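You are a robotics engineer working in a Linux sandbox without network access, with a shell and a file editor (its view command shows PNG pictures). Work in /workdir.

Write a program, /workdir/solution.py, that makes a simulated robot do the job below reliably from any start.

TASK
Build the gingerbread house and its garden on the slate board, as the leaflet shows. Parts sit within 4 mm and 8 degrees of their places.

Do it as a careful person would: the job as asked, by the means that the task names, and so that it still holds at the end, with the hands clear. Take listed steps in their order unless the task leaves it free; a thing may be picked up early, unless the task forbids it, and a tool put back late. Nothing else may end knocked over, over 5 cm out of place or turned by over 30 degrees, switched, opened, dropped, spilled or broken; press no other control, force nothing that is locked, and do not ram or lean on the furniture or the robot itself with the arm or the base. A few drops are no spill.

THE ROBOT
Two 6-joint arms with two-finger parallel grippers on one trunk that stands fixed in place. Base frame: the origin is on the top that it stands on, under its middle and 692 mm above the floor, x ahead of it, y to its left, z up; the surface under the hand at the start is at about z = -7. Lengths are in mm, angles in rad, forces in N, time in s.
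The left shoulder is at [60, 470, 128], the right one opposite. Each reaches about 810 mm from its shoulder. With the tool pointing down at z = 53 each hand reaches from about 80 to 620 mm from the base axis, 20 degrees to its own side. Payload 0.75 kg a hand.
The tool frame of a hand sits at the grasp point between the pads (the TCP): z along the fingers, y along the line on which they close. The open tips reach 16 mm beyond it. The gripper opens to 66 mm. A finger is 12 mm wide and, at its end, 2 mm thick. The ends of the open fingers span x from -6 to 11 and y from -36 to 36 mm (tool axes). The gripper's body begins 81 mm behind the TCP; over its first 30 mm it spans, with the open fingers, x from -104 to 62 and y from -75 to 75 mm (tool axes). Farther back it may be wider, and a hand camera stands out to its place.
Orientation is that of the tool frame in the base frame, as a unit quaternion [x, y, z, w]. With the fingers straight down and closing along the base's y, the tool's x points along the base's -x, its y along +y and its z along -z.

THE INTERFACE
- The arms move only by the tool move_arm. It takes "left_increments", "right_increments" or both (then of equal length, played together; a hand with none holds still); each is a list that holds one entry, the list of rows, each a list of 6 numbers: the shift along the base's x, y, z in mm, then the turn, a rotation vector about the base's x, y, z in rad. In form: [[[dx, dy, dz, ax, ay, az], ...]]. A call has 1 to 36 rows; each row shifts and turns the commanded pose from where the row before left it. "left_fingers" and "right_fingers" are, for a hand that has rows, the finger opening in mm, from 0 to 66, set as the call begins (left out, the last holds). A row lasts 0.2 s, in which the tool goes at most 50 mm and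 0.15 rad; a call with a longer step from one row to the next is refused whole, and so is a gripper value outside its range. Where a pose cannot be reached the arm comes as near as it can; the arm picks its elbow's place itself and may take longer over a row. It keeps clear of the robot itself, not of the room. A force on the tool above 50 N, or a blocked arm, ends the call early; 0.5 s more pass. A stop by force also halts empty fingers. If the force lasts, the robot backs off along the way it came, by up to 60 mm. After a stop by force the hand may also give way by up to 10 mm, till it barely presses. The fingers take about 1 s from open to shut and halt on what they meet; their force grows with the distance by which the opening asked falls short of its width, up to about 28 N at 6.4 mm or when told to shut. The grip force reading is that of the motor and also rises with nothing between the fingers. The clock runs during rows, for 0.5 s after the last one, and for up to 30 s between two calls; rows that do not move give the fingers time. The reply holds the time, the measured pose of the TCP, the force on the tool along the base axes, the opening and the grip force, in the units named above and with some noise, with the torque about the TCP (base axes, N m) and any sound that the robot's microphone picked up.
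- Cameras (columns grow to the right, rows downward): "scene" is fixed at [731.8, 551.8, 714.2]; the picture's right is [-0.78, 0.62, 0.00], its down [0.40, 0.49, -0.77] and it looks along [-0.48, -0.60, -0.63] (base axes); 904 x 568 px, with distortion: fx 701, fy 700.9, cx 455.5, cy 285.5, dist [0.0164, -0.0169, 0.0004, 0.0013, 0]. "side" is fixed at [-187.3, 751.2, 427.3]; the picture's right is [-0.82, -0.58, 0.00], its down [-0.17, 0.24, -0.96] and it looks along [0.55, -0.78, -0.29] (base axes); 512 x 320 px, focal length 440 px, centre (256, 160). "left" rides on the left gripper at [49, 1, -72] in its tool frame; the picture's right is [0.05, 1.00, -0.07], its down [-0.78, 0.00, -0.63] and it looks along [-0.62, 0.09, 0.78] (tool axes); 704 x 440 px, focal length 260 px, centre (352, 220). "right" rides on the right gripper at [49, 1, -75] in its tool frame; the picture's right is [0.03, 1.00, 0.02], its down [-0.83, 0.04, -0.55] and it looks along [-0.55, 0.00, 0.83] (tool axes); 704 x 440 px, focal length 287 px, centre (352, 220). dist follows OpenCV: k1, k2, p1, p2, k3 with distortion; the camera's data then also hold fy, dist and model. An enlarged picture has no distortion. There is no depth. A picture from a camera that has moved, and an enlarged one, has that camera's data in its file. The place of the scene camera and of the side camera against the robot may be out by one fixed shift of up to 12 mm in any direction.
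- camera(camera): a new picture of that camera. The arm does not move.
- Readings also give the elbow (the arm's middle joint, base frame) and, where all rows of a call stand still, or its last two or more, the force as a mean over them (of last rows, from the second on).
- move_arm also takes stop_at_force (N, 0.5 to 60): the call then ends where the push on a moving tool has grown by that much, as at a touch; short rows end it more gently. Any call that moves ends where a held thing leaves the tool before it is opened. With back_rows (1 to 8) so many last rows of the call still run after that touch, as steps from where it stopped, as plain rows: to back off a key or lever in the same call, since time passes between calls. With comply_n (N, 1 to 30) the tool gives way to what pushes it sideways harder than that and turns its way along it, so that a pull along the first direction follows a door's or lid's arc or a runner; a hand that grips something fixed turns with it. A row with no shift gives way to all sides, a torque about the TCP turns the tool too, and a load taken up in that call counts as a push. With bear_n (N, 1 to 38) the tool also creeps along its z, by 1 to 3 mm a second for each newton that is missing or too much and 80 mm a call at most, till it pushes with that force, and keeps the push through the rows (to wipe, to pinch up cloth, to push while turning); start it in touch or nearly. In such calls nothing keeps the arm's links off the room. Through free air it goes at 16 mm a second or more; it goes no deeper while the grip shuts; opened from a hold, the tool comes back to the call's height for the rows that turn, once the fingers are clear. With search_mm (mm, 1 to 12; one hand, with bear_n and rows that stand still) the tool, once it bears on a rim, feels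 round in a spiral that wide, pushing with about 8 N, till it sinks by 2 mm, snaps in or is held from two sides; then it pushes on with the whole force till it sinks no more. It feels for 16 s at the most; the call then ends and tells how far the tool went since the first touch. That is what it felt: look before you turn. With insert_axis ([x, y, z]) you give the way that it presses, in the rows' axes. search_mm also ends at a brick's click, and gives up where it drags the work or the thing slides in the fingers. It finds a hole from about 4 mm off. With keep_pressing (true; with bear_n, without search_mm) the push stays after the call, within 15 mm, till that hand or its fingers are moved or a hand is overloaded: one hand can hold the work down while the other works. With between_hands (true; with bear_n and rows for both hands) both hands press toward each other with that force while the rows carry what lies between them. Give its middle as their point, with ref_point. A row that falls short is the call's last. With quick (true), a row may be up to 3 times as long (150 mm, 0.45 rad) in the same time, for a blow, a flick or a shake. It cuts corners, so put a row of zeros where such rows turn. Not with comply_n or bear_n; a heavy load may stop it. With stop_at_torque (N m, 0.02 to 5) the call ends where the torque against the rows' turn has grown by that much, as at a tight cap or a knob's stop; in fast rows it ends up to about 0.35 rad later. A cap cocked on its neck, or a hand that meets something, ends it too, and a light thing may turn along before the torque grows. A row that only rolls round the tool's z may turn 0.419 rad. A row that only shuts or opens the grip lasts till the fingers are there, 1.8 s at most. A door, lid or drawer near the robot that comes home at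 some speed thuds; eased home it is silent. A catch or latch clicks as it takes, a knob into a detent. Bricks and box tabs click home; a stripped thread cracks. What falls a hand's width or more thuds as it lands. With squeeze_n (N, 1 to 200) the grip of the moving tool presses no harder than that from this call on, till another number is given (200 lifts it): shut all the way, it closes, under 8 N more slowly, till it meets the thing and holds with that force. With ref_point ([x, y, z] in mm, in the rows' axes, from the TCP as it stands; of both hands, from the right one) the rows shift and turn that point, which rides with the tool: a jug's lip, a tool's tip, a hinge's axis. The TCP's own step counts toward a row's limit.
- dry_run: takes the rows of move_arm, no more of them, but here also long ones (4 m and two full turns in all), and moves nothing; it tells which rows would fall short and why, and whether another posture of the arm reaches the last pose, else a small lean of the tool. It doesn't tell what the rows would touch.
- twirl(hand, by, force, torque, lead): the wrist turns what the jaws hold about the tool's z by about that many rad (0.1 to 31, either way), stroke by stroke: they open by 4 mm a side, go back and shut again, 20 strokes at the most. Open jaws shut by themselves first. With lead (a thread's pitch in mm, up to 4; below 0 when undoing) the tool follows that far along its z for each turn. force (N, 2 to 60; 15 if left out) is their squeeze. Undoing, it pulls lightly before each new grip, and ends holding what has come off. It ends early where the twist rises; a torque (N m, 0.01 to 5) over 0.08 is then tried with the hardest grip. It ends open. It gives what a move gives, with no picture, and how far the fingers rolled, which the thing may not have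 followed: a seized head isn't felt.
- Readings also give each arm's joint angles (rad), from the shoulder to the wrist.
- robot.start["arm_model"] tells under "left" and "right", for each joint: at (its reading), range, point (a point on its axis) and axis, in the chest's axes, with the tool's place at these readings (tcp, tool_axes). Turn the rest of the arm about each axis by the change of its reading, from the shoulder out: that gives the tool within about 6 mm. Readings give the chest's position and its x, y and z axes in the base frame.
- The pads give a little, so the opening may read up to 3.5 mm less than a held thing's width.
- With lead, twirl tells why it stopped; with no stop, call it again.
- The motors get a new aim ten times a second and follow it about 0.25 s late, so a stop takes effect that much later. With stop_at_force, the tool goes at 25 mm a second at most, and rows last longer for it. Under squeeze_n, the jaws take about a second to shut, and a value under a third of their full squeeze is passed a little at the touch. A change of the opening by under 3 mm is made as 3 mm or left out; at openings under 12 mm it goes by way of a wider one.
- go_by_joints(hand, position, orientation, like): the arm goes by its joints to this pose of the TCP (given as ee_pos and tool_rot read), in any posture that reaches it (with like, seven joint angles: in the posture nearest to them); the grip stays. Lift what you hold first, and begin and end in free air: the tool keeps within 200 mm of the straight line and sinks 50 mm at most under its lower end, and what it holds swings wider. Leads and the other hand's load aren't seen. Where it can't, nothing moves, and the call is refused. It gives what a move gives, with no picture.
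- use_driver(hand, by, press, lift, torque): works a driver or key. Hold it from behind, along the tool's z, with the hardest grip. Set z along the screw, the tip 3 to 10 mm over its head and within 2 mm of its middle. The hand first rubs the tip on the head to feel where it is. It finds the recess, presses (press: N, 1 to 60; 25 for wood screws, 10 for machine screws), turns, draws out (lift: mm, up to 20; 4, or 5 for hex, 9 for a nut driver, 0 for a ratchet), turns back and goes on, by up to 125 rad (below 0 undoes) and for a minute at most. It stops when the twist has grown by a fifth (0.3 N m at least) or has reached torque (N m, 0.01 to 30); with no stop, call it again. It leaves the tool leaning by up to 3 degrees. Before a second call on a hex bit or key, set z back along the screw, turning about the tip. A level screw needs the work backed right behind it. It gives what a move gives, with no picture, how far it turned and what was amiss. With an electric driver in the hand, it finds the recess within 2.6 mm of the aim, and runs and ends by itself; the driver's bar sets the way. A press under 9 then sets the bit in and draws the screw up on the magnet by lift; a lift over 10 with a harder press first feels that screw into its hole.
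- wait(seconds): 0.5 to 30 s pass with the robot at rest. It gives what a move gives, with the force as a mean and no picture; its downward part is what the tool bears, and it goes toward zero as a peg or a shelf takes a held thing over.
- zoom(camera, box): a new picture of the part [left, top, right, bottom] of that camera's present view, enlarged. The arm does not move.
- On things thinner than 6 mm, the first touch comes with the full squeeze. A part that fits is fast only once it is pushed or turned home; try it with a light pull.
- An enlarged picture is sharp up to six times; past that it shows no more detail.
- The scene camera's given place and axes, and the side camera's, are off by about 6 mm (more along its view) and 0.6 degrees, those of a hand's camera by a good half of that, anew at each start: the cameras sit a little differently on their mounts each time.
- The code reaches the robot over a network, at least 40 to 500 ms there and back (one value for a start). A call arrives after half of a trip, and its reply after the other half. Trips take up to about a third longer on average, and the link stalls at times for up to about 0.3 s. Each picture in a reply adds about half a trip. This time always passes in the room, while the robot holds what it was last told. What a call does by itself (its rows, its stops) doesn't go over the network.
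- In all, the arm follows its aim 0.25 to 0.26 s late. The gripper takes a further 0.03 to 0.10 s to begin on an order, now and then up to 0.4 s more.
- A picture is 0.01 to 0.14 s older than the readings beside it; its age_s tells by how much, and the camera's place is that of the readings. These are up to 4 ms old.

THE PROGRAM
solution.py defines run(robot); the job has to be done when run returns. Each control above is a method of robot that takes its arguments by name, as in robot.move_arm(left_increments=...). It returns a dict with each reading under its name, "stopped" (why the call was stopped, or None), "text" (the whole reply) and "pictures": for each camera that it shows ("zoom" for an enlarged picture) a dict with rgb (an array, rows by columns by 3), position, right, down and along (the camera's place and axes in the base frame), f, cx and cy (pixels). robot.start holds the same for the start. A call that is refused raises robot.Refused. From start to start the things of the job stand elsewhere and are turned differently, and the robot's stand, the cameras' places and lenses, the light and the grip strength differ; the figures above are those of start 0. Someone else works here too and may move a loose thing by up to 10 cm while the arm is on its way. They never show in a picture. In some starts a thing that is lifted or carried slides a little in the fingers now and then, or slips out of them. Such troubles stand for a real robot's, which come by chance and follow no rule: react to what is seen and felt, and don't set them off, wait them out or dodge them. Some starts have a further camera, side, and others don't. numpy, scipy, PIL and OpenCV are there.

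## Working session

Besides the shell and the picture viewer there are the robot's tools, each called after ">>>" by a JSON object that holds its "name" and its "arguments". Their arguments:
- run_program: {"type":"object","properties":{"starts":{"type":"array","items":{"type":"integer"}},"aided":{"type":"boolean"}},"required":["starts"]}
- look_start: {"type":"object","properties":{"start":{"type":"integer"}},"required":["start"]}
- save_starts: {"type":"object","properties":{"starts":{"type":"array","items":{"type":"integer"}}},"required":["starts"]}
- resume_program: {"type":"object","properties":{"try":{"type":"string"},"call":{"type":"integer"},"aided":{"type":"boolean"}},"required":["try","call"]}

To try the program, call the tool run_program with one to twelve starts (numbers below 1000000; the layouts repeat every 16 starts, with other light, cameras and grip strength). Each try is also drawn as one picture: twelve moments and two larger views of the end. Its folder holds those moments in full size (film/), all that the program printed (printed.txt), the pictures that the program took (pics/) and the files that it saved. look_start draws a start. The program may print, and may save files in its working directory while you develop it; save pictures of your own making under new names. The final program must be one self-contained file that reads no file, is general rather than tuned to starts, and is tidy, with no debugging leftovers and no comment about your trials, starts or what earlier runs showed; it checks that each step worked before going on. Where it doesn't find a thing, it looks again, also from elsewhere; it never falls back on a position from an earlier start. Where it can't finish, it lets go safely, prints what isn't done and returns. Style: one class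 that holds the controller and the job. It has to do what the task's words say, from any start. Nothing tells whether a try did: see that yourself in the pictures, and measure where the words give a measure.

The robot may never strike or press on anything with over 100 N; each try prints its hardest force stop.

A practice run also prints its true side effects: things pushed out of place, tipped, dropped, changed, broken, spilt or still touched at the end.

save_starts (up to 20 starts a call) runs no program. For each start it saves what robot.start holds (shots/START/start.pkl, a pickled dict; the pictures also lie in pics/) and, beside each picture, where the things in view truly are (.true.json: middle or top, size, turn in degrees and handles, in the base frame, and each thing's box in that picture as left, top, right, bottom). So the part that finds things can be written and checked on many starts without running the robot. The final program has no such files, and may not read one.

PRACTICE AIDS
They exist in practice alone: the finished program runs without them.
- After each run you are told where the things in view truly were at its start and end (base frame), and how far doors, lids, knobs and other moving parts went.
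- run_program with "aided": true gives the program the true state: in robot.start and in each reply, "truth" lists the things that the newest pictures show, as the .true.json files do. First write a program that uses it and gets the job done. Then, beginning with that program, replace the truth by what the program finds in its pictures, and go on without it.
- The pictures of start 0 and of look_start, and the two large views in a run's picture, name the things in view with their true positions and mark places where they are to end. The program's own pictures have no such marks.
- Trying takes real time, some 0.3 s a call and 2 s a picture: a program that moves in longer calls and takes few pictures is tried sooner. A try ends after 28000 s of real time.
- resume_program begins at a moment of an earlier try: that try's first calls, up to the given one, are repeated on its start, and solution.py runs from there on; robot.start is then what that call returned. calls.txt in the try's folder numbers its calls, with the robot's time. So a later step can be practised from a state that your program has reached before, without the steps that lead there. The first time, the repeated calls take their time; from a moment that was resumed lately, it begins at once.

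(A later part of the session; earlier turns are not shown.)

```bash
cd /workdir; cat src/40_state.py src/30_image.py; tail -90 runs/051_start216/calls.txt | cut -c1-200
```

```text
# ---------------------------------------------------------------------------------------- the builder

# How a thing may sit, as shifts along and turns about its own axes: the standard deviations of its pose, and how
# far it is searched for when it seems to have been displaced.
ON_TABLE = np.array([(2, 2, 0.2, 0.001, 0.001, 0.016), (40, 40, 0, 0, 0, 0.25)])
IN_SLOT = np.array([(1.5, 0.4, 0.2, 0.015, 0.003, 0.006), (25, 1, 1, 0.13, 0.02, 0.02)])
IN_HAND = np.array([(2, 0.6, 2, 0.005, 0.035, 0.005), (14, 0, 14, 0, 0.3, 0)])
IN_PLACE = np.array([(0.8, 0.5, 0.6, 0.015, 0.006, 0.01), (8, 5, 9, 0.17, 0.1, 0.08)])
LYING = np.array([(3, 3, 0.2, 0, 0.002, 0.04), (20, 20, 0, 0, 0, 0.2)])
PROPPED = np.array([(3, 3, 2, 0, 0.04, 0.04), (15, 12, 7, 0, 0.18, 0.15)])
FALLEN = np.array([(2, 2, 2, 0.04, 0.04, 0.04), (12, 8, 12, 0.2, 0.2, 0.15)])
SLIPPED = np.array([(3, 0.6, 3, 0.008, 0.06, 0.008), (20, 0, 20, 0, 0.9, 0)])
NUDGED = np.array([0.7, 0.7, 0, 0, 0, 0.004])
# How a fallen biscuit may have tilted about its foot and spun in its own plane, in degrees.
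TUMBLES = [(tilt, 0) for tilt in (-105, -90, -55, -30, 0, 30, 55, 90, 105)] + [(-35, 90), (0, 90), (35, 90)]
SLANTS = np.radians([0, -25, 25, -40, 40, -55, 55])  # of the fingers against a loose part that they can't meet squarely
ROOM_CELL, TALLEST = 8.0, 260.0  # the cells of the map of other things, and how tall those may be
BERTH = 16.0  # the clearance that is kept on long ways
OPENING, STANDOFF = 18.0, 42.0  # the fingers' opening round a part, and from how far they come to it
SQUEEZE, TOUCH = 14.0, 4.0  # the grip on a part, and the downward force that counts as a touch
TOLERATED = 0.85  # the share of the allowed misfit beyond which a part is seated afresh
WIDE, EMPTY = 66.0, 2.5  # the fingers' opening for looking, and the one under which they hold nothing
PATIENCE = 24  # how many troubles are put up with; one that calls for a new survey counts three times
JOINT_NOISE = np.array([0.7, 0.7, 0.7, 1.0, 1.0, 1.0]) * 1e-3
CAMERA_ERRORS = np.array([6, 6, 9, 0.012, 0.012, 0.012])
ARM_ERRORS = np.r_[[0.045] * 6,  # the joints' zeros
                   0, 0.012, 0.008, 0.005, 0.005, 0,  # their give under the arm's weight
                   4, 4, 4, 0.008, 0.008, 0,  # the place of the shoulder
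                   3.5, 3.5, 3.5, 0.006, 0.006, 0.006,  # the seat of the hand's camera
                   JOINT_NOISE]  # what the joints' readings miss just now
# The left hand's stations for looking over the table: x, y, z, and its heading, lean and roll in degrees.
STATIONS = [(300, 200, 310, 0, 0, 0), (190, 220, 320, 100, 28, 0), (280, 240, 320, 55, 25, 10),
            (370, 380, 330, 0, -28, 0), (290, 150, 330, -5, -28, 0), (190, 210, 310, -10, 8, -12),
            (310, 210, 310, -90, 12, 0), (330, 210, 320, -150, 25, -15), (310, 330, 320, -185, 38, 0)]


class Builder:
    """The controller and the job."""

    def __init__(self, robot):
        self.robot = robot
        self.random = np.random.default_rng(0)
        self.shapes = kit_shapes()
        self.state, self.covariance = np.array([1.0, -6.0]), np.diag([0.04, 8.0]) ** 2
        self.cameras = {}
        self.arms = [self.make_arm("left", 1), self.make_arm("right", -1)]
        for name, data in robot.start["pictures"].items():
            arm = next((arm for arm in self.arms if arm.name == name), None)
            self.cameras[name] = Record(
                name=name, arm=arm, f=data["f"], centre=np.array([data["cx"], data["cy"]]),
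                size=np.array(data["rgb"].shape[1::-1]),
                mount=(inverse(self.as_read(arm, arm.q)) if arm else np.eye(4)) @ camera_pose(data),
                index=arm.index[18:24] if arm else self.add_states(CAMERA_ERRORS), sound=bool(arm))
        self.things = []  # those whose places are known
        self.room, self.rooms, self.surveyed, self.reviewed = None, [], False, False
        self.board, self.candy, self.leaflet, self.rest, self.trial = map(
            self.add_thing, ("board", "candy stick", "leaflet", "stick rest", "fence"))
        self.racks = [self.add_thing("wide rack"), self.add_thing("narrow rack")]
        for rack in self.racks:
            rack.stock, rack.studied = [self.add_thing(kind) for kind in rack.shape.contents], False
        self.parts = self.racks[0].stock + self.racks[1].stock + [self.candy]
        self.places = [Record(step=step, kind=kind, on=self.board, pose=pose, gates=gates, play=IN_PLACE)
                       for step, entries in enumerate(LEAFLET) for kind, pose, gates in entries]

    def make_arm(self, name, side):
        arm = Record(name=name, side=side, shoulder=shift(SHOULDER * (1, side, 1)), held=None,
                     index=self.add_states(ARM_ERRORS), lead_doubt=100.0, claim=np.zeros((0, 6)))
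        self.read(arm, self.robot.start)
        arm.command = shift(self.as_read(arm, arm.q)[:3, 3]) @ turn(1, np.pi)
        arm.lead = step_between(self.aim(arm, arm.q, 0), arm.command)
        return arm

    def read(self, arm, reply):
        mirror = np.array([-arm.side, 1, 1, -arm.side, 1, -arm.side])
        arm.q = np.delete(reply[arm.name + "_joint angles"], 2) * mirror
        arm.gap = reply[arm.name + "_finger_gap"]
        frames = link_frames(arm.q)
        axes = frames[range(6), :3, JOINT_AXES]
        torques = (np.cross(axes, frames[3, :3, 3] - frames[:, :3, 3]) @ reply[arm.name + "_ft_force"] / 1000
                   + axes @ reply[arm.name + "_wrist_torque"])
        arm.effort = (TARE * joint_loads(arm.q) - torques) / STIFFNESS  # how far each motor pulls ahead of its joint

    def other(self, arm):
        return self.arms[arm is self.arms[0]]

    # ------------------------------------------------------------------------------- the filter's state

    @property
    def scale(self):
        return self.state[0]

    @property
    def table(self):
        return self.state[1]

    def add_states(self, deviations):
        index = len(self.state) + np.arange(len(deviations))
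        self.state = np.pad(self.state, (0, len(index)))
        self.covariance = np.pad(self.covariance, (0, len(index)))
        self.loosen(index, deviations)
        return index

    def loosen(self, index, deviations):
        self.covariance[index, index] += np.square(deviations)

    def forget(self, index, deviations):
        self.state[index] = self.covariance[index] = self.covariance[:, index] = 0
        self.loosen(index, deviations)

    def add_thing(self, kind):
        return Record(kind=kind, shape=self.shapes[kind], index=self.add_states(np.zeros(6)), on=None, arm=None,
                      place=None, astray=False, shown=0, matched=0.0)

    def put(self, thing, pose, play, on=None, arm=None, pivot=np.zeros(3)):
        """Takes the thing to be at this pose, riding on another thing, in a hand or on the table."""
        self.remove(thing)
        self.things.append(thing)
        thing.on, thing.arm, thing.pivot, thing.play, thing.missed = on, arm, pivot, play, False
        thing.seat = inverse(self.carrier_pose(thing)) @ pose @ shift(pivot)
        if on:
            thing.seat[:3, 3] /= self.scale
        if arm:
            arm.held = thing
        self.forget(thing.index, play[0])

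    def remove(self, thing):
        """Takes the thing's whereabouts to be unknown."""
        self.things = [other for other in self.things if other is not thing]
        if thing.arm:
            thing.arm.held = None
        thing.on = thing.arm = thing.place = None

    def lose(self, part):
        """Notes where the part was last known to be, and that it has to be searched for."""
        part.trace, self.surveyed = self.pose(part), False
        self.remove(part)

    def riders(self, thing):
        return [other for other in self.things if other.on is thing]

    def as_read(self, arm, q):
        """The tool's pose as the robot itself reckons it from these joint readings."""
        return arm.shoulder @ link_frames(q)[..., 5, :, :]

    def joint_errors(self, arm, q):
        errors = self.state[arm.index]
        return errors[:6] + errors[6:12] * joint_loads(q) + errors[24:]

    def arm_base(self, arm):
        return arm.shoulder @ twist(self.state[arm.index[12:18]])

    def links(self, arm, q):
        """Where the links truly are at these joint readings."""
        return self.arm_base(arm) @ link_frames(q + self.joint_errors(arm, q))

    def tool(self, arm):
        return self.links(arm, arm.q)[5]

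    def joints_for(self, arm, tool):
        """The joint readings at which the tool truly has this pose, or these poses."""
        q = solve_joints(inverse(self.arm_base(arm)) @ tool)
        return q - self.joint_errors(arm, q - self.state[arm.index[:6]])

    def carrier_pose(self, thing):
        return self.pose(thing.on) if thing.on else self.tool(thing.arm) if thing.arm else shift(self.table * Z)

    def sized(self, pose):
        """A pose whose place is given at the kit's nominal size, at its true size."""
        return shift(pose[:3, 3] * (self.scale - 1)) @ pose

    def pose(self, thing):
        seat = self.sized(thing.seat) if thing.on else thing.seat
        return self.carrier_pose(thing) @ seat @ twist(self.state[thing.index]) @ shift(-thing.pivot)

    def model(self, thing):
        """Maps the thing's nominal shape into the base frame."""
        return self.pose(thing) * (self.scale, self.scale, self.scale, 1)

    def middle(self, thing):
        return carry(self.model(thing), thing.shape.middle)

    def distances(self, thing, points):
        """How far points in the base frame are from the thing."""
        return shape_distance(thing.shape, carry(inverse(self.model(thing)), points))

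    def lens_pose(self, camera, q=None):
        base = self.links(camera.arm, camera.arm.q if q is None else q)[5] if camera.arm else np.eye(4)
        return base @ camera.mount @ twist(self.state[camera.index])

    def tool_motion(self, arm, q):
        """How the tool moves with each entry of the state: six rows of a twist and one of growth."""
        links = self.links(arm, q)
        axes = links[range(6), :3, JOINT_AXES]
        joints = np.r_[np.cross(links[:, :3, 3], axes).T, axes.T]
        motion = np.zeros((7, len(self.state)))
        motion[:6, arm.index] = np.c_[joints, joints * joint_loads(q), adjoint(self.arm_base(arm)),
                                      np.zeros((6, 6)), joints]
        return motion

    def lens_motion(self, picture):
        camera = picture.camera
        motion = self.tool_motion(camera.arm, picture.q) if camera.arm else np.zeros((7, len(self.state)))
        motion[:6, camera.index] = adjoint(picture.pose)
        return motion

    def thing_motion(self, thing):
        pose = self.pose(thing)
        if thing.on:
            motion = self.thing_motion(thing.on)
        else:
            motion = self.tool_motion(thing.arm, thing.arm.q) if thing.arm else np.zeros((7, len(self.state)))
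            motion[2, 1] = not thing.arm
            motion[[0, 1, 2, 6], 0] = np.r_[-pose[:3, 3], 1] / self.scale
        motion[:6, thing.index] = adjoint(pose @ shift(thing.pivot))
        return motion

    def correct(self, prior, tracks):
        """One Kalman step from the prior state; gives the new state and its covariance."""
        information, pull = np.zeros_like(self.covariance), np.zeros_like(prior)
        for track in tracks:
            weighted = track.rows.T * track.weights
            gathered = weighted @ track.rows @ track.motion
            information += track.motion.T @ gathered
            pull += track.motion.T @ (weighted @ track.offsets + gathered @ (track.state - prior))
        covariance = np.linalg.solve(np.eye(len(prior)) + self.covariance @ information, self.covariance)
        return prior + covariance @ pull, (covariance + covariance.T) / 2

# ------------------------------------------------------------------------------------------- pictures

WARMER, COOLER, BRIGHTER, DARKER, UNLIKE, LIT, NO_CUE = range(7)  # how the inside of an outline stands out
CUES = np.full((6, 6), NO_CUE)  # by the stuff inside and the stuff behind
CUES[GINGER, [TABLE, WOOD, CLIP, SLATE]] = CUES[WOOD, [TABLE, CLIP, SLATE]] = WARMER
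CUES[CLIP, GINGER], CUES[CLIP, SLATE], CUES[SLATE, TABLE], CUES[SUGAR, :SUGAR] = COOLER, BRIGHTER, DARKER, UNLIKE


def camera_pose(data):
    pose = shift(data["position"])
    pose[:3, :3] = Rotation.from_matrix(np.array([data["right"], data["down"], data["along"]]).T).as_matrix()
    return pose


def tones(rgb):
    """The warmth, lightness and redness of colours, each in units of a clear contrast."""
    red, green, blue = np.moveaxis(np.log(rgb + 8), -1, 0)
    lightness = np.log(rgb[..., 0] + rgb[..., 1] + rgb[..., 2] + 45)
    return np.stack([(red - blue) / 0.9 + (red - green) / 0.22, lightness / 0.45, (red + blue - 2 * green) / 0.4], -1)


def project(picture, points):
    """The pixels and the depths of points in the base frame."""
    local = carry(inverse(picture.pose), points)
    return local[..., :2] / np.maximum(local[..., 2:], 1) * picture.f + picture.centre, local[..., 2]


def pixel_rays(picture, stride):
    """A grid of pixels over the picture, and a list of their rays in the camera's frame."""
    pixels = np.stack(np.meshgrid(*(np.arange(0, n + stride, stride) for n in picture.size)), -1)
    return pixels, np.insert((pixels - picture.centre) / picture.f, 2, 1, axis=-1).reshape(-1, 3)


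def in_frame(picture, pixels, depth, rim=5):
    return (depth > 15) & (pixels >= rim).all(-1) & (pixels < picture.size - 1 - rim).all(-1)


def pick(image, pixels):
    """The image's values at the nearest pixels."""
    columns = np.clip(pixels[..., 0] + 0.5, 0, image.shape[1] - 1).astype(np.int32)
    rows = np.clip(pixels[..., 1] + 0.5, 0, image.shape[0] - 1).astype(np.int32)
    return image[rows, columns]


def edge_candidates(picture, pixels, normals, cues, reach):
    """Looks along each normal for edges: their offsets in pixels, and how well each fits the cue."""
    offsets = np.arange(-np.ceil(reach) - 3, np.ceil(reach) + 3.1, 0.5)
    profile = 0
    for aside in (-1.5, 0, 1.5):
        at = (pixels + aside * normals[:, ::-1] * (-1, 1))[:, None] + offsets[:, None] * normals[:, None]
        profile = profile + cv2.remap(picture.rgb, at.astype(np.float32), None, cv2.INTER_LINEAR,
                                      borderMode=cv2.BORDER_REPLICATE) / 3
    slope = length(profile[:, 7:-3] - profile[:, 3:-7])
    before, here, after = slope[:, :-2], slope[:, 1:-1], slope[:, 2:]
    peak = (here > before) & (here >= after)
    where = offsets[6:-6] + 0.25 * peak * (before - after) / np.minimum(before - 2 * here + after, -1e-6)
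    shades = tones(profile)
    warm, lit, red = np.moveaxis(shades[:, 2:-10] - shades[:, 10:-2], -1, 0)
    sugar = np.maximum(red, lit)
    fit = np.choose(cues[:, None], [warm, -warm, lit + np.minimum(warm + 1.5, 0), -lit, sugar, 2 * lit])
    return where, np.clip(fit, 0, 1) ** 2 * peak * np.clip(here / 9, 0, 1)


def contrast(picture, inner, outer, cues):
    """How well the colours at pairs of pixels inside and outside an outline fit its cues, up to 1."""
    warm, lit, red = np.moveaxis(np.float32(pick(picture.tones, inner)) - pick(picture.tones, outer), -1, 0)
    fit = warm * np.array([1, -1, 0, 0, 0, 0])[cues] + lit * np.array([0, 0, 1, -1, 0, 1.3])[cues]
    if (cues == UNLIKE).any():
        fit = np.where(cues == UNLIKE, np.maximum(red, lit), fit)
    return np.clip(fit, -0.3, 1)


def balanced(picture):
    """The picture's colours as multiples of the pale table top's."""
    few = picture.rgb[::6, ::6].reshape(-1, 3)
    darkest = few.min(1)
    return (picture.rgb + 8) / (np.median(few[darkest > 0.6 * np.percentile(darkest, 92)], axis=0) + 8)


def brownness(picture, least):
    """From 0 to 1: how surely each pixel is brown by at least that much."""
    red, green, blue = np.moveaxis(np.log(balanced(picture)), -1, 0)
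    return np.clip(np.minimum((red - blue - least) / 0.15 + 0.5, (green - blue) / 0.1), 0, 1) * (red > green)


def stripiness(picture):
    """From 0 to 1: how surely each pixel lies among red stripes with white ones between them."""
    red, green, blue = np.moveaxis(np.log(balanced(picture)), -1, 0)
    is_red = ((red - green > 0.3) & (green - blue < 0.8 * (red - green)) & (red > -0.9)).astype(np.uint8)
    between = cv2.morphologyEx(is_red, cv2.MORPH_CLOSE, np.ones((19, 19))) > is_red
    is_white = between & (np.minimum(green, blue) > -0.5)
    shares = [cv2.GaussianBlur(mask.astype(np.float32), (0, 0), 3) for mask in (is_red, is_white)]
    return np.clip(np.minimum(*shares) / 0.1, 0, 1)


def bare_patches(picture):
    """Labels the wide, smooth patches that have about the table's colour; all else gets 0."""
    colour = np.log(cv2.GaussianBlur(balanced(picture), (0, 0), 0.7))
    red, green, blue = np.moveaxis(colour, -1, 0)
    slope = np.hypot(cv2.Sobel(colour, -1, 1, 0), cv2.Sobel(colour, -1, 0, 1)).max(-1) / 8
    slack = 0.07 + 0.25 * np.maximum(-green, 0)
    plain = (np.abs(red - green) < slack) & (np.abs(blue - green) < slack) & (green > -0.9) & (green < 0.4)
    plain = cv2.erode((plain & (slope < 0.028)).astype(np.uint8), np.ones((5, 5)))
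    _, labels, stats, _ = cv2.connectedComponentsWithStats(plain, connectivity=4)
    return ndimage.maximum_filter(labels * (stats[labels, cv2.CC_STAT_AREA] > 2500), 7)


MAP_LOW, MAP_HIGH = np.array([-60.0, -640.0]), np.array([760.0, 640.0])  # the part of the table that is searched


def map_points(cell, z):
    """A level grid of points over the table, indexed by x and y."""
    xs, ys = (np.arange(low, high, cell) for low, high in zip(MAP_LOW, MAP_HIGH))
    return np.stack(np.broadcast_arrays(xs[:, None], ys[None], z), -1)


def oblong(half):
    """The function that gives the signed distance of points (x, y) from an oblong with these half sides."""
    return lambda points: (np.abs(points) - half).max(-1)


def match_clips(picture, clips, height):
    """Finds the pattern of the board's white clips. Gives the indices of those seen, their pixels, and
    the board's place and turn as complex numbers; or None."""
    cell = 2.0
    pixels, depth = project(picture, map_points(cell, height))
    seen = in_frame(picture, pixels, depth, 1)
    pale = np.log(cv2.remap(picture.rgb.min(-1), pixels.astype(np.float32), None, cv2.INTER_LINEAR) + 10)
    pale[~seen] = pale.max()
    ground = cv2.morphologyEx(pale, cv2.MORPH_OPEN, np.ones((15, 15)))
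    slate = (ground < np.percentile(pale[seen], 80) - 0.6) & (pick(brownness(picture, 0.4), pixels) < 0.5)
    _, _, stats, middles = cv2.connectedComponentsWithStats(((pale - ground > 0.75) & seen).astype(np.uint8))
    middles = middles[(stats[:, 4] > 25) & (stats[:, 2:4].max(1) < 22) & (stats[:, 2:4].min(1) > 5)]
    middles = middles[pick(cv2.blur(slate.astype(np.float32), (25, 25)), middles) > 0.6][:60]
    if len(middles) < 6:
        return None
    blobs = (middles[:, ::-1] * cell + MAP_LOW) @ (1, 1j)
    model = clips[:, :2] @ (1, 1j)
    a, b = np.nonzero(np.triu(np.abs(model[:, None] - model) > 70))
    c, d = np.nonzero(np.abs(blobs[:, None] - blobs) > 50)
    factors = (blobs[d] - blobs[c])[:, None] / (model[b] - model[a])
    i, j = np.nonzero(np.abs(np.log(np.abs(factors))) < 0.22)
    if not len(i):
        return None
    factors, places = factors[i, j], blobs[c[i]] - factors[i, j] * model[a[j]]
    misses = np.min([np.abs(places[:, None] + factors[:, None] * model - blob) for blob in blobs], 0)
    best = np.argmax(np.exp(-0.5 * (misses / 6) ** 2).sum(1))
    found = np.flatnonzero(misses[best] < 11)
    if len(found) < 7:
        return None
    nearest = blobs[np.abs((places[best] + factors[best] * model[found])[:, None] - blobs).argmin(1)]
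    spots = project(picture, np.c_[nearest.real, nearest.imag, np.full(len(found), height)])[0]
    return Record(picture=picture, found=found, pixels=spots, place=places[best], factor=factors[best])


620 699.1 s move_arm
621 700.5 s move_arm
622 701.5 s move_arm
623 703.6 s move_arm
624 704.4 s move_arm
625 705.1 s move_arm
626 706.7 s move_arm
627 708.6 s move_arm
628 711.8 s move_arm
629 715.0 s move_arm
630 715.1 s zoom
631 715.2 s zoom
632 715.3 s zoom
633 716.3 s move_arm
634 717.1 s move_arm
635 718.1 s move_arm
636 718.1 s zoom
637 718.3 s zoom
638 718.4 s zoom
639 719.4 s move_arm
640 720.2 s move_arm
641 721.0 s move_arm
642 721.8 s move_arm
643 722.5 s move_arm
644 723.3 s move_arm
645 724.3 s move_arm
646 724.4 s zoom
647 724.5 s zoom
648 724.6 s zoom
649 725.8 s move_arm
650 726.7 s move_arm
651 728.5 s move_arm
652 728.6 s zoom
653 728.7 s zoom
654 728.8 s zoom
655 733.8 s move_arm
656 735.2 s move_arm
657 735.2 s zoom
658 736.5 s move_arm
659 740.7 s move_arm
660 740.8 s zoom
661 741.9 s move_arm
662 743.0 s move_arm
663 743.8 s move_arm
664 744.6 s move_arm
665 745.4 s move_arm
666 746.2 s move_arm
667 746.9 s move_arm
668 747.7 s move_arm
669 749.3 s move_arm
670 750.1 s move_arm
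671 750.8 s move_arm
672 752.4 s move_arm
673 760.3 s move_arm
674 761.1 s move_arm
675 763.8 s move_arm
676 763.9 s zoom
677 764.0 s zoom
678 764.1 s zoom
679 765.4 s move_arm
680 766.2 s move_arm
681 767.2 s move_arm
682 767.2 s zoom
683 767.4 s zoom
684 767.5 s zoom
685 768.6 s move_arm
686 769.4 s move_arm
687 770.2 s move_arm
688 771.0 s move_arm
689 771.7 s move_arm
690 771.8 s zoom
691 771.9 s zoom
692 772.0 s zoom
693 773.2 s move_arm
694 774.1 s move_arm
695 775.7 s move_arm
696 775.8 s zoom
697 775.9 s zoom
698 776.0 s zoom
699 780.0 s move_arm
700 781.3 s move_arm
701 781.4 s zoom
702 781.5 s zoom
703 781.6 s zoom
704 787.3 s move_arm
705 787.4 s zoom
706 787.5 s zoom
707 787.6 s zoom
708 791.6 s move_arm
709 795.0 s move_arm
```

```bash
cd /workdir; ls runs/051_start216/pics/*.png | tail -26; cat tmp/mont.py; python3 tmp/mont.py tmp/m.png 3 0.7 $(ls runs/051_start216/pics/*.png | tail -18 | head -9); python3 tmp/mont.py tmp/m2.png 3 0.7 $(ls runs/051_start216/pics/*.png | tail -9); cat dev/solution_dev.py dev/solution_resume.py; cat dev/dbg.py
```

```text
runs/051_start216/pics/692_zoom.png
runs/051_start216/pics/693_zoom.png
runs/051_start216/pics/694_zoom.png
runs/051_start216/pics/698_zoom.png
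runs/051_start216/pics/699_zoom.png
runs/051_start216/pics/700_zoom.png
runs/051_start216/pics/704_zoom.png
runs/051_start216/pics/707_zoom.png
runs/051_start216/pics/723_zoom.png
runs/051_start216/pics/724_zoom.png
runs/051_start216/pics/725_zoom.png
runs/051_start216/pics/729_zoom.png
runs/051_start216/pics/730_zoom.png
runs/051_start216/pics/731_zoom.png
runs/051_start216/pics/737_zoom.png
runs/051_start216/pics/738_zoom.png
runs/051_start216/pics/739_zoom.png
runs/051_start216/pics/744_zoom.png
runs/051_start216/pics/745_zoom.png
runs/051_start216/pics/746_zoom.png
runs/051_start216/pics/749_zoom.png
runs/051_start216/pics/750_zoom.png
runs/051_start216/pics/751_zoom.png
runs/051_start216/pics/753_zoom.png
runs/051_start216/pics/754_zoom.png
runs/051_start216/pics/755_zoom.png
import cv2, numpy as np, sys
def mont(files, out, cols=2, scale=1.0, labels=None):
    ims=[cv2.imread(f) if isinstance(f,str) else f for f in files]
    ims=[cv2.resize(i,None,fx=scale,fy=scale,interpolation=cv2.INTER_AREA if scale<1 else cv2.INTER_CUBIC) for i in ims]
    h=max(i.shape[0] for i in ims); w=max(i.shape[1] for i in ims)
    rows=(len(ims)+cols-1)//cols
    M=np.zeros((rows*h,cols*w,3),np.uint8)
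    for k,i in enumerate(ims):
        if i.ndim==2: i=cv2.cvtColor(i,cv2.COLOR_GRAY2BGR)
        r,c=divmod(k,cols); M[r*h:r*h+i.shape[0],c*w:c*w+i.shape[1]]=i
        l=labels[k] if labels else (files[k][-28:] if isinstance(files[k],str) else str(k))
        cv2.putText(M,l,(c*w+4,r*h+14),0,0.45,(0,255,255),1)
    cv2.imwrite(out,M)
if __name__=='__main__':
    mont(sys.argv[4:],sys.argv[1],int(sys.argv[2]),float(sys.argv[3]))
import sys; sys.path.insert(0,'/workdir/dev')
import dbg
def run(robot): dbg.run(robot)
import sys; sys.path.insert(0,'/workdir/dev')
import dbg
def run(robot): dbg.run(robot,cls=dbg.resumed)
"""logging wrapper for practice runs"""
import os,sys,time,pickle,traceback,copy,gzip; sys.path[:0]=['/workdir/dev','/workdir/tmp']
from off import *
def gs(b,g):
    p=carry(g,PAD)/b.scale; return '%d,%d/%d%s'%(round(p[0]),round(p[2]),round(np.degrees(np.arctan2(-g[0,2],-g[2,2]))),'' if g[1,1]>0 else 'f')
def sd(v): return np.r_[v[:3],np.degrees(v[3:])]
def ix(x,xs): return next((i for i,y in enumerate(xs) if y is x),None)
def rix(s): return next(i for i,r in enumerate(s.rooms) if r is s.room or np.array_equal(r,s.room))
def allthings(b): return b.parts+b.racks+[b.board,b.leaflet,b.rest,b.trial]
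def enc(b,x):
    if isinstance(x,Record):
        for tag,xs in (('arm',b.arms),('thing',allthings(b)),('place',b.places)):
            if ix(x,xs) is not None: return ('@',tag,ix(x,xs))
        return ('@','rec',{k:enc(b,v) for k,v in vars(x).items()})
    return list(x) if isinstance(x,dict) else x
def dec(b,x):
    if isinstance(x,tuple) and len(x)==3 and isinstance(x[0],str) and x[0]=='@':
        return Record(**{k:dec(b,v) for k,v in x[2].items()}) if x[1]=='rec' else dict(arm=b.arms,thing=allthings(b),place=b.places)[x[1]][x[2]]
    return x
class Spy:
    def __init__(s,r): s.r=r; s.start=r.start; s.Refused=r.Refused; s.n=0; s.last=r.start; s.truth=[]
    def __getattr__(s,k):
        def f(**a):
            s.n+=1; out=getattr(s.r,k)(**a)
            if 't' in out: s.last=out
            if k=='zoom': s.truth+=[t for t in out.get('truth',[]) if t not in s.truth]
            return out
        return f
def event(name):
    def f(s,*a,**k):
        top=s.depth==0; s.depth+=1
        if top: e=dict(n=s.robot.n,name=name,args=[enc(s,x) for x in a if not isinstance(x,list) or name=='look'],kw={j:enc(s,x) for j,x in k.items()},arms=[(m.q,m.gap) for m in s.arms]); s.shots={}; s.robot.truth=[]
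        try: return getattr(Builder,name)(s,*a,**k)
        finally:
            s.depth-=1
            if top:
                if name=='look': e.update(shots=s.shots,truth=s.robot.truth,poses={ix(t,allthings(s)):s.model(t) for t in s.things})
                pickle.dump(e,s.ev); s.ev.flush()
    return f
class Logged(Builder):
    depth=1; shots={}
    for k in('look','note_held','note_placed','loosen','forget','remove','put','find_board','find_rack','find_again','read_rack','find_candy','find_leaflet','find_camera','fuse_each'): vars()[k]=event(k)
class Dev(Logged):
    def __init__(s,robot):
        s.f=open('log.txt','w'); s.ev=open('events.pkl','wb'); s.moves=[]; s.t0=time.time(); super().__init__(Spy(robot)); s.depth=0
    def say(s,*a): print('%4d %5.0f %4.0f'%(s.robot.n,s.robot.last['t'],time.process_time()),*a,file=s.f,flush=True)
    def __getstate__(s):
        d={k:v for k,v in s.__dict__.items() if k not in('f','ev','robot','moves','quiet')}
        if s.rooms:
            if getattr(s,'saved',None) is not s.rooms: s.saved=s.rooms; s.roomfile=os.path.abspath('rooms%d.npy'%s.robot.n); np.save(s.roomfile,s.rooms)
            d.update(saved=None,rooms=s.roomfile,room=rix(s))
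        return d
    def dump(s,tag,extra=None): pickle.dump((s,extra),gzip.open('st_%04d_%s.gz'%(s.robot.n,tag),'wb',1))
    def rows_for(s,arm,way):
        arm.dbg=dict(q0=arm.q,goal=way[-1],effort0=arm.effort,lead=arm.lead.copy()); return super().rows_for(arm,way)
    def play(s,moves,*t,**o):
        try: super().play(moves,*t,**o)
        except RuntimeError: s.say('HALT',s.robot.last['text'][:300].split('\nt:')[0]); raise
        finally:
            who=sys._getframe(1).f_code.co_name
            if s.robot.last.get('sound'): s.say('SOUND',s.robot.last['sound'])
            for a in s.arms:
                now=(a.held,a.gap,s.robot.last.get(a.name+'_grip_force',0)); was=getattr(a,'was',now); a.was=now
                if a.held and was[0] is a.held and (abs(was[1]-now[1])>.35 or abs(was[2]-now[2])>2.5): s.say('GRIP',a.held.kind,who,was[1:],now[1:],'z %.0f'%(s.pose(a.held)[2,3]-s.table))
            for a,rows in moves:
                s.moves.append(dict(getattr(a,'dbg',{}),n=s.robot.n,who=who,arm=a.name,q=a.q,cmd=solve_joints(inverse(a.shoulder)@a.command),effort=a.effort,touch=t,rows=len(rows),F=s.robot.last[a.name+'_ft_force'],held=a.held and a.held.kind,opts=o))
                if who!='steer': s.say(' ',who,a.name,len(rows),'gap',a.gap,*(['q',np.array2string(a.q,precision=2)] if len(rows)>1 else []))
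    def steer(s,arm,tool,*a,**k):
        d=step_between(s.tool(arm),tool); r=super().steer(arm,tool,*a,**k)
        s.say('   ',sys._getframe(1).f_code.co_name,arm.name[0],d[:3],'left',sd(r),'P %.1f'%s.pressure(arm)); return r
    def snap(s,*a,**k):
        p=super().snap(*a,**k)
        if p: p.n=s.shots[a[0]]=s.robot.n
        return p
    def fuse(s,pics,things):
        before={id(t):s.middle(t) for t in things}; tr=super().fuse(pics,things)
        if s.quiet is not None: s.quiet.append((pics,things))
        elif sys._getframe(1).f_code.co_name!='fuse_each': s.report(pics,things,before)
        return tr
    def report(s,pics,things,before):
        s.say('    fuse',' '.join(p.camera.name[:2]+'%d'%(100*getattr(p,'matched',0)) for p in pics),'|',' '.join('%s%s:%d/%.2f/%.1f'%(t.kind[:2],'*' if t.arm else '',t.shown,t.matched,length(s.middle(t)-before[id(t)])) for t in sorted(things,key=lambda t:not t.arm) if t.shown))
        for p in pics: cv2.imwrite('v%04d%s.jpg'%(p.n,p.camera.name[0]),draw(s,p,things,k=1056/p.size[0]),[1,80])
    def read_rack(s,rack,parts,pics):
        r=super().read_rack(rack,parts,pics); s.say('read_rack',rack.kind,int(r),[p.kind[:2] for p in sorted(parts,key=lambda p:p.seat[1,3])]); return r
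    def carry_out(s,p):
        G=s.grips(p.part.shape).poses
        if os.path.exists('/workdir/dev/SMOKE') and len(s.open_places())<14: raise KeyError('smoke ok')
        s.say('PLAN',p.part.kind,'->',p.place.kind[:5],'%.1f'%p.cost,'room',rix(s),*[a.name[0]+gs(s,G[g])+'E%.0f'%np.degrees(np.arccos(abs(G[g][1,2])))*int(abs(G[g][1,1])<.5) +'S%.0f'%np.degrees(sl)*int(sl!=0) for a,g,sl in p.chain],'end %.0f %.0f'%(p.end[2,3],np.degrees(np.arccos(p.end[2,2])))); s.dump('plan')
        super().carry_out(p)
        s.say('DONE',p.part.kind,sd(step_between(np.eye(4),inverse(s.site(p.place))@s.pose(p.part))),'misfit %.2f'%s.misfit(p.part,s.site(p.place)))
    def overview(s):
        P=super().overview(); s.dump('overview',[(p.camera.name,p.n,[(q,g) for _,q,g in p.stands]) for p in P]); return P
    def inspect(s,p,pl):
        s.say('INSPECT',p.kind,pl.kind,s.knows(p) and '%.2f'%s.misfit(p,s.site(pl))); r=super().inspect(p,pl); s.say('INSPECTED',r,p.place and sd(step_between(np.eye(4),inverse(s.site(p.place))@s.pose(p))),p.astray); return r
    def find_fallen(s,p,P,*xy):
        p.spot=xy
        s.dump('fallen',(ix(p,s.parts),[(x.camera.name,x.n,[(q,g) for _,q,g in x.stands]) for x in P])); r=super().find_fallen(p,P,*xy); s.say('FALLEN',p.kind,r,s.middle(p)-s.table*Z,'tilt %.0f'%np.degrees(np.arccos(s.pose(p)[2,2]))); return r
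    def find_leaflet(s,P):
        import sol
        f=sol.leaflet_shape
        def g(lean,size): s.leaflet.fit=np.array([0,0,0,0,lean,size*s.scale]); return f(lean,size)
        sol.leaflet_shape=g
        try: super().find_leaflet(P)
        finally: sol.leaflet_shape=f
    def survey(s):
        super().survey(); s.say('SURVEY leaflet',s.knows(s.leaflet) and s.leaflet.fit[4:]*(57.3,100),'rest',s.knows(s.rest),'candy',s.knows(s.candy) and s.middle(s.candy),{k:c.sound for k,c in s.cameras.items() if not c.arm})
    def look(s,*a):
        seats=[(t,t.seat,s.pose(t)) for t in s.things]; s.quiet=[]; P=super().look(*a); pics,things=s.quiet[-1]; s.quiet=None
        for t,seat,pose in seats:
            if t.seat is not seat: s.say('JUMP',t.kind,'*'*bool(t.arm),sd(step_between(np.eye(4),inverse(pose@shift(t.pivot))@s.pose(t)@shift(t.pivot))))
        for p in pics: p.pose=s.lens_pose(p.camera,p.q)
        s.report(pics,things,{id(t):carry(pose,t.shape.middle*s.scale) for t,_,pose in seats}); return P
    quiet=None
def run(robot,cls=Dev,most=9):
    import sol
    b=cls(robot); count=[0]
    def told(text):
        b.say('TOLD',text); print(b.robot.n,text.replace('Trouble: ','')[:60])
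        if text.startswith('Trouble'):
            b.dump('trouble'); count[0]+=1
            if count[0]>=most: raise KeyError('too many troubles')
    sol.print=told
    try: b.build(); b.finish()
    except Exception as e: b.say(traceback.format_exc()); print(repr(e)[:100])
    finally:
        pickle.dump(b.moves,open('moves.pkl','wb')); b.dump('end'); print('real %.0f cpu %.0f open %d'%(time.time()-b.t0,time.process_time(),len(b.open_places())))
def load(f):
    b,x=pickle.load(gzip.open(f)); b.__class__=Builder; b.extra=x
    if isinstance(b.rooms,str): b.rooms=list(np.load(b.rooms)); b.room=b.rooms[b.room]
    return b
def state(run,n):
    return load([x for x in sorted(glob.glob(f'/workdir/runs/{run}/st_*.gz')) if int(x.split('st_')[-1][:4])<=n][-1])
def moves(run): return pickle.load(open(f'/workdir/runs/{run}/moves.pkl','rb'))
def events(run):
    f=open(f'/workdir/runs/{run}/events.pkl','rb')
    try:
        while 1: yield pickle.load(f)
    except EOFError: pass
def zoomfiles(run):
    z=[int(l.split()[0]) for l in open(f'/workdir/runs/{run}/calls.txt') if l.split()[-1]=='zoom']
    return dict(zip(z,sorted(glob.glob(f'/workdir/runs/{run}/pics/*zoom.png'),key=lambda f:int(os.path.basename(f).split('_')[0]))))
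def resurvey(run,n=0):
    """state right after an overview (the first at or after call n), ready for b.survey()"""
    f=[x for x in sorted(glob.glob(f'/workdir/runs/{run}/st_*overview.gz')) if int(x.split('st_')[-1][:4])>=n][0]
    b=load(f); Zf=zoomfiles(run); P=[]
    for name,k,st in b.extra:
        for a,(a.q,a.gap) in zip(b.arms,st): pass
        P.append(b.develop(b.cameras[name],u.load(Zf[k])))
    more=iter([j for j in Zf if j>k]); b.snap=lambda name,*a: b.develop(b.cameras[name],u.load(Zf[next(more)]))
    b.overview=lambda:list(P); b.study_rack=lambda r:None; return b,P
def runs(args): return [os.path.basename(r) for a in args for r in sorted(glob.glob(f'/workdir/runs/{a}*'))]
def fresh(b):
    """gives a loaded state the shapes of the present source"""
    new=kit_shapes()
    for t in allthings(b):
        if t is not b.leaflet: t.shape=new[t.kind]
        t.missed=getattr(t,"missed",False)
    if len(b.rooms)==3: b.rooms.insert(2,np.minimum(b.rooms[1]+20,b.rooms[2]))
    b.shapes=new; b.reviewed=getattr(b,"reviewed",False); return b
def resumed(robot):
    """the state that was dumped at the call from which this run is resumed"""
    t=robot.start['t']; q=np.abs(np.delete(robot.start['left_joint angles'],2))
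    for r in sorted(glob.glob('/workdir/runs/0*/log.txt'))[::-1]:
        for n in {int(l.split()[0]) for l in open(r) if l[:4].strip().isdigit() and ('PLAN' in l or 'TOLD' in l) and abs(float(l.split()[1])-t)<15}:
            b=state(r.split('/')[-2],n)
            if np.abs(np.abs(b.arms[0].q)-q).max()<.004:
                fresh(b); b.__class__=Dev; b.robot=Spy(robot); b.f=open('log.txt','w'); b.ev=open('events.pkl','wb'); b.moves=[]; b.t0=time.time(); b.depth=0
                b.say('RESUMED',r,n); return b
```

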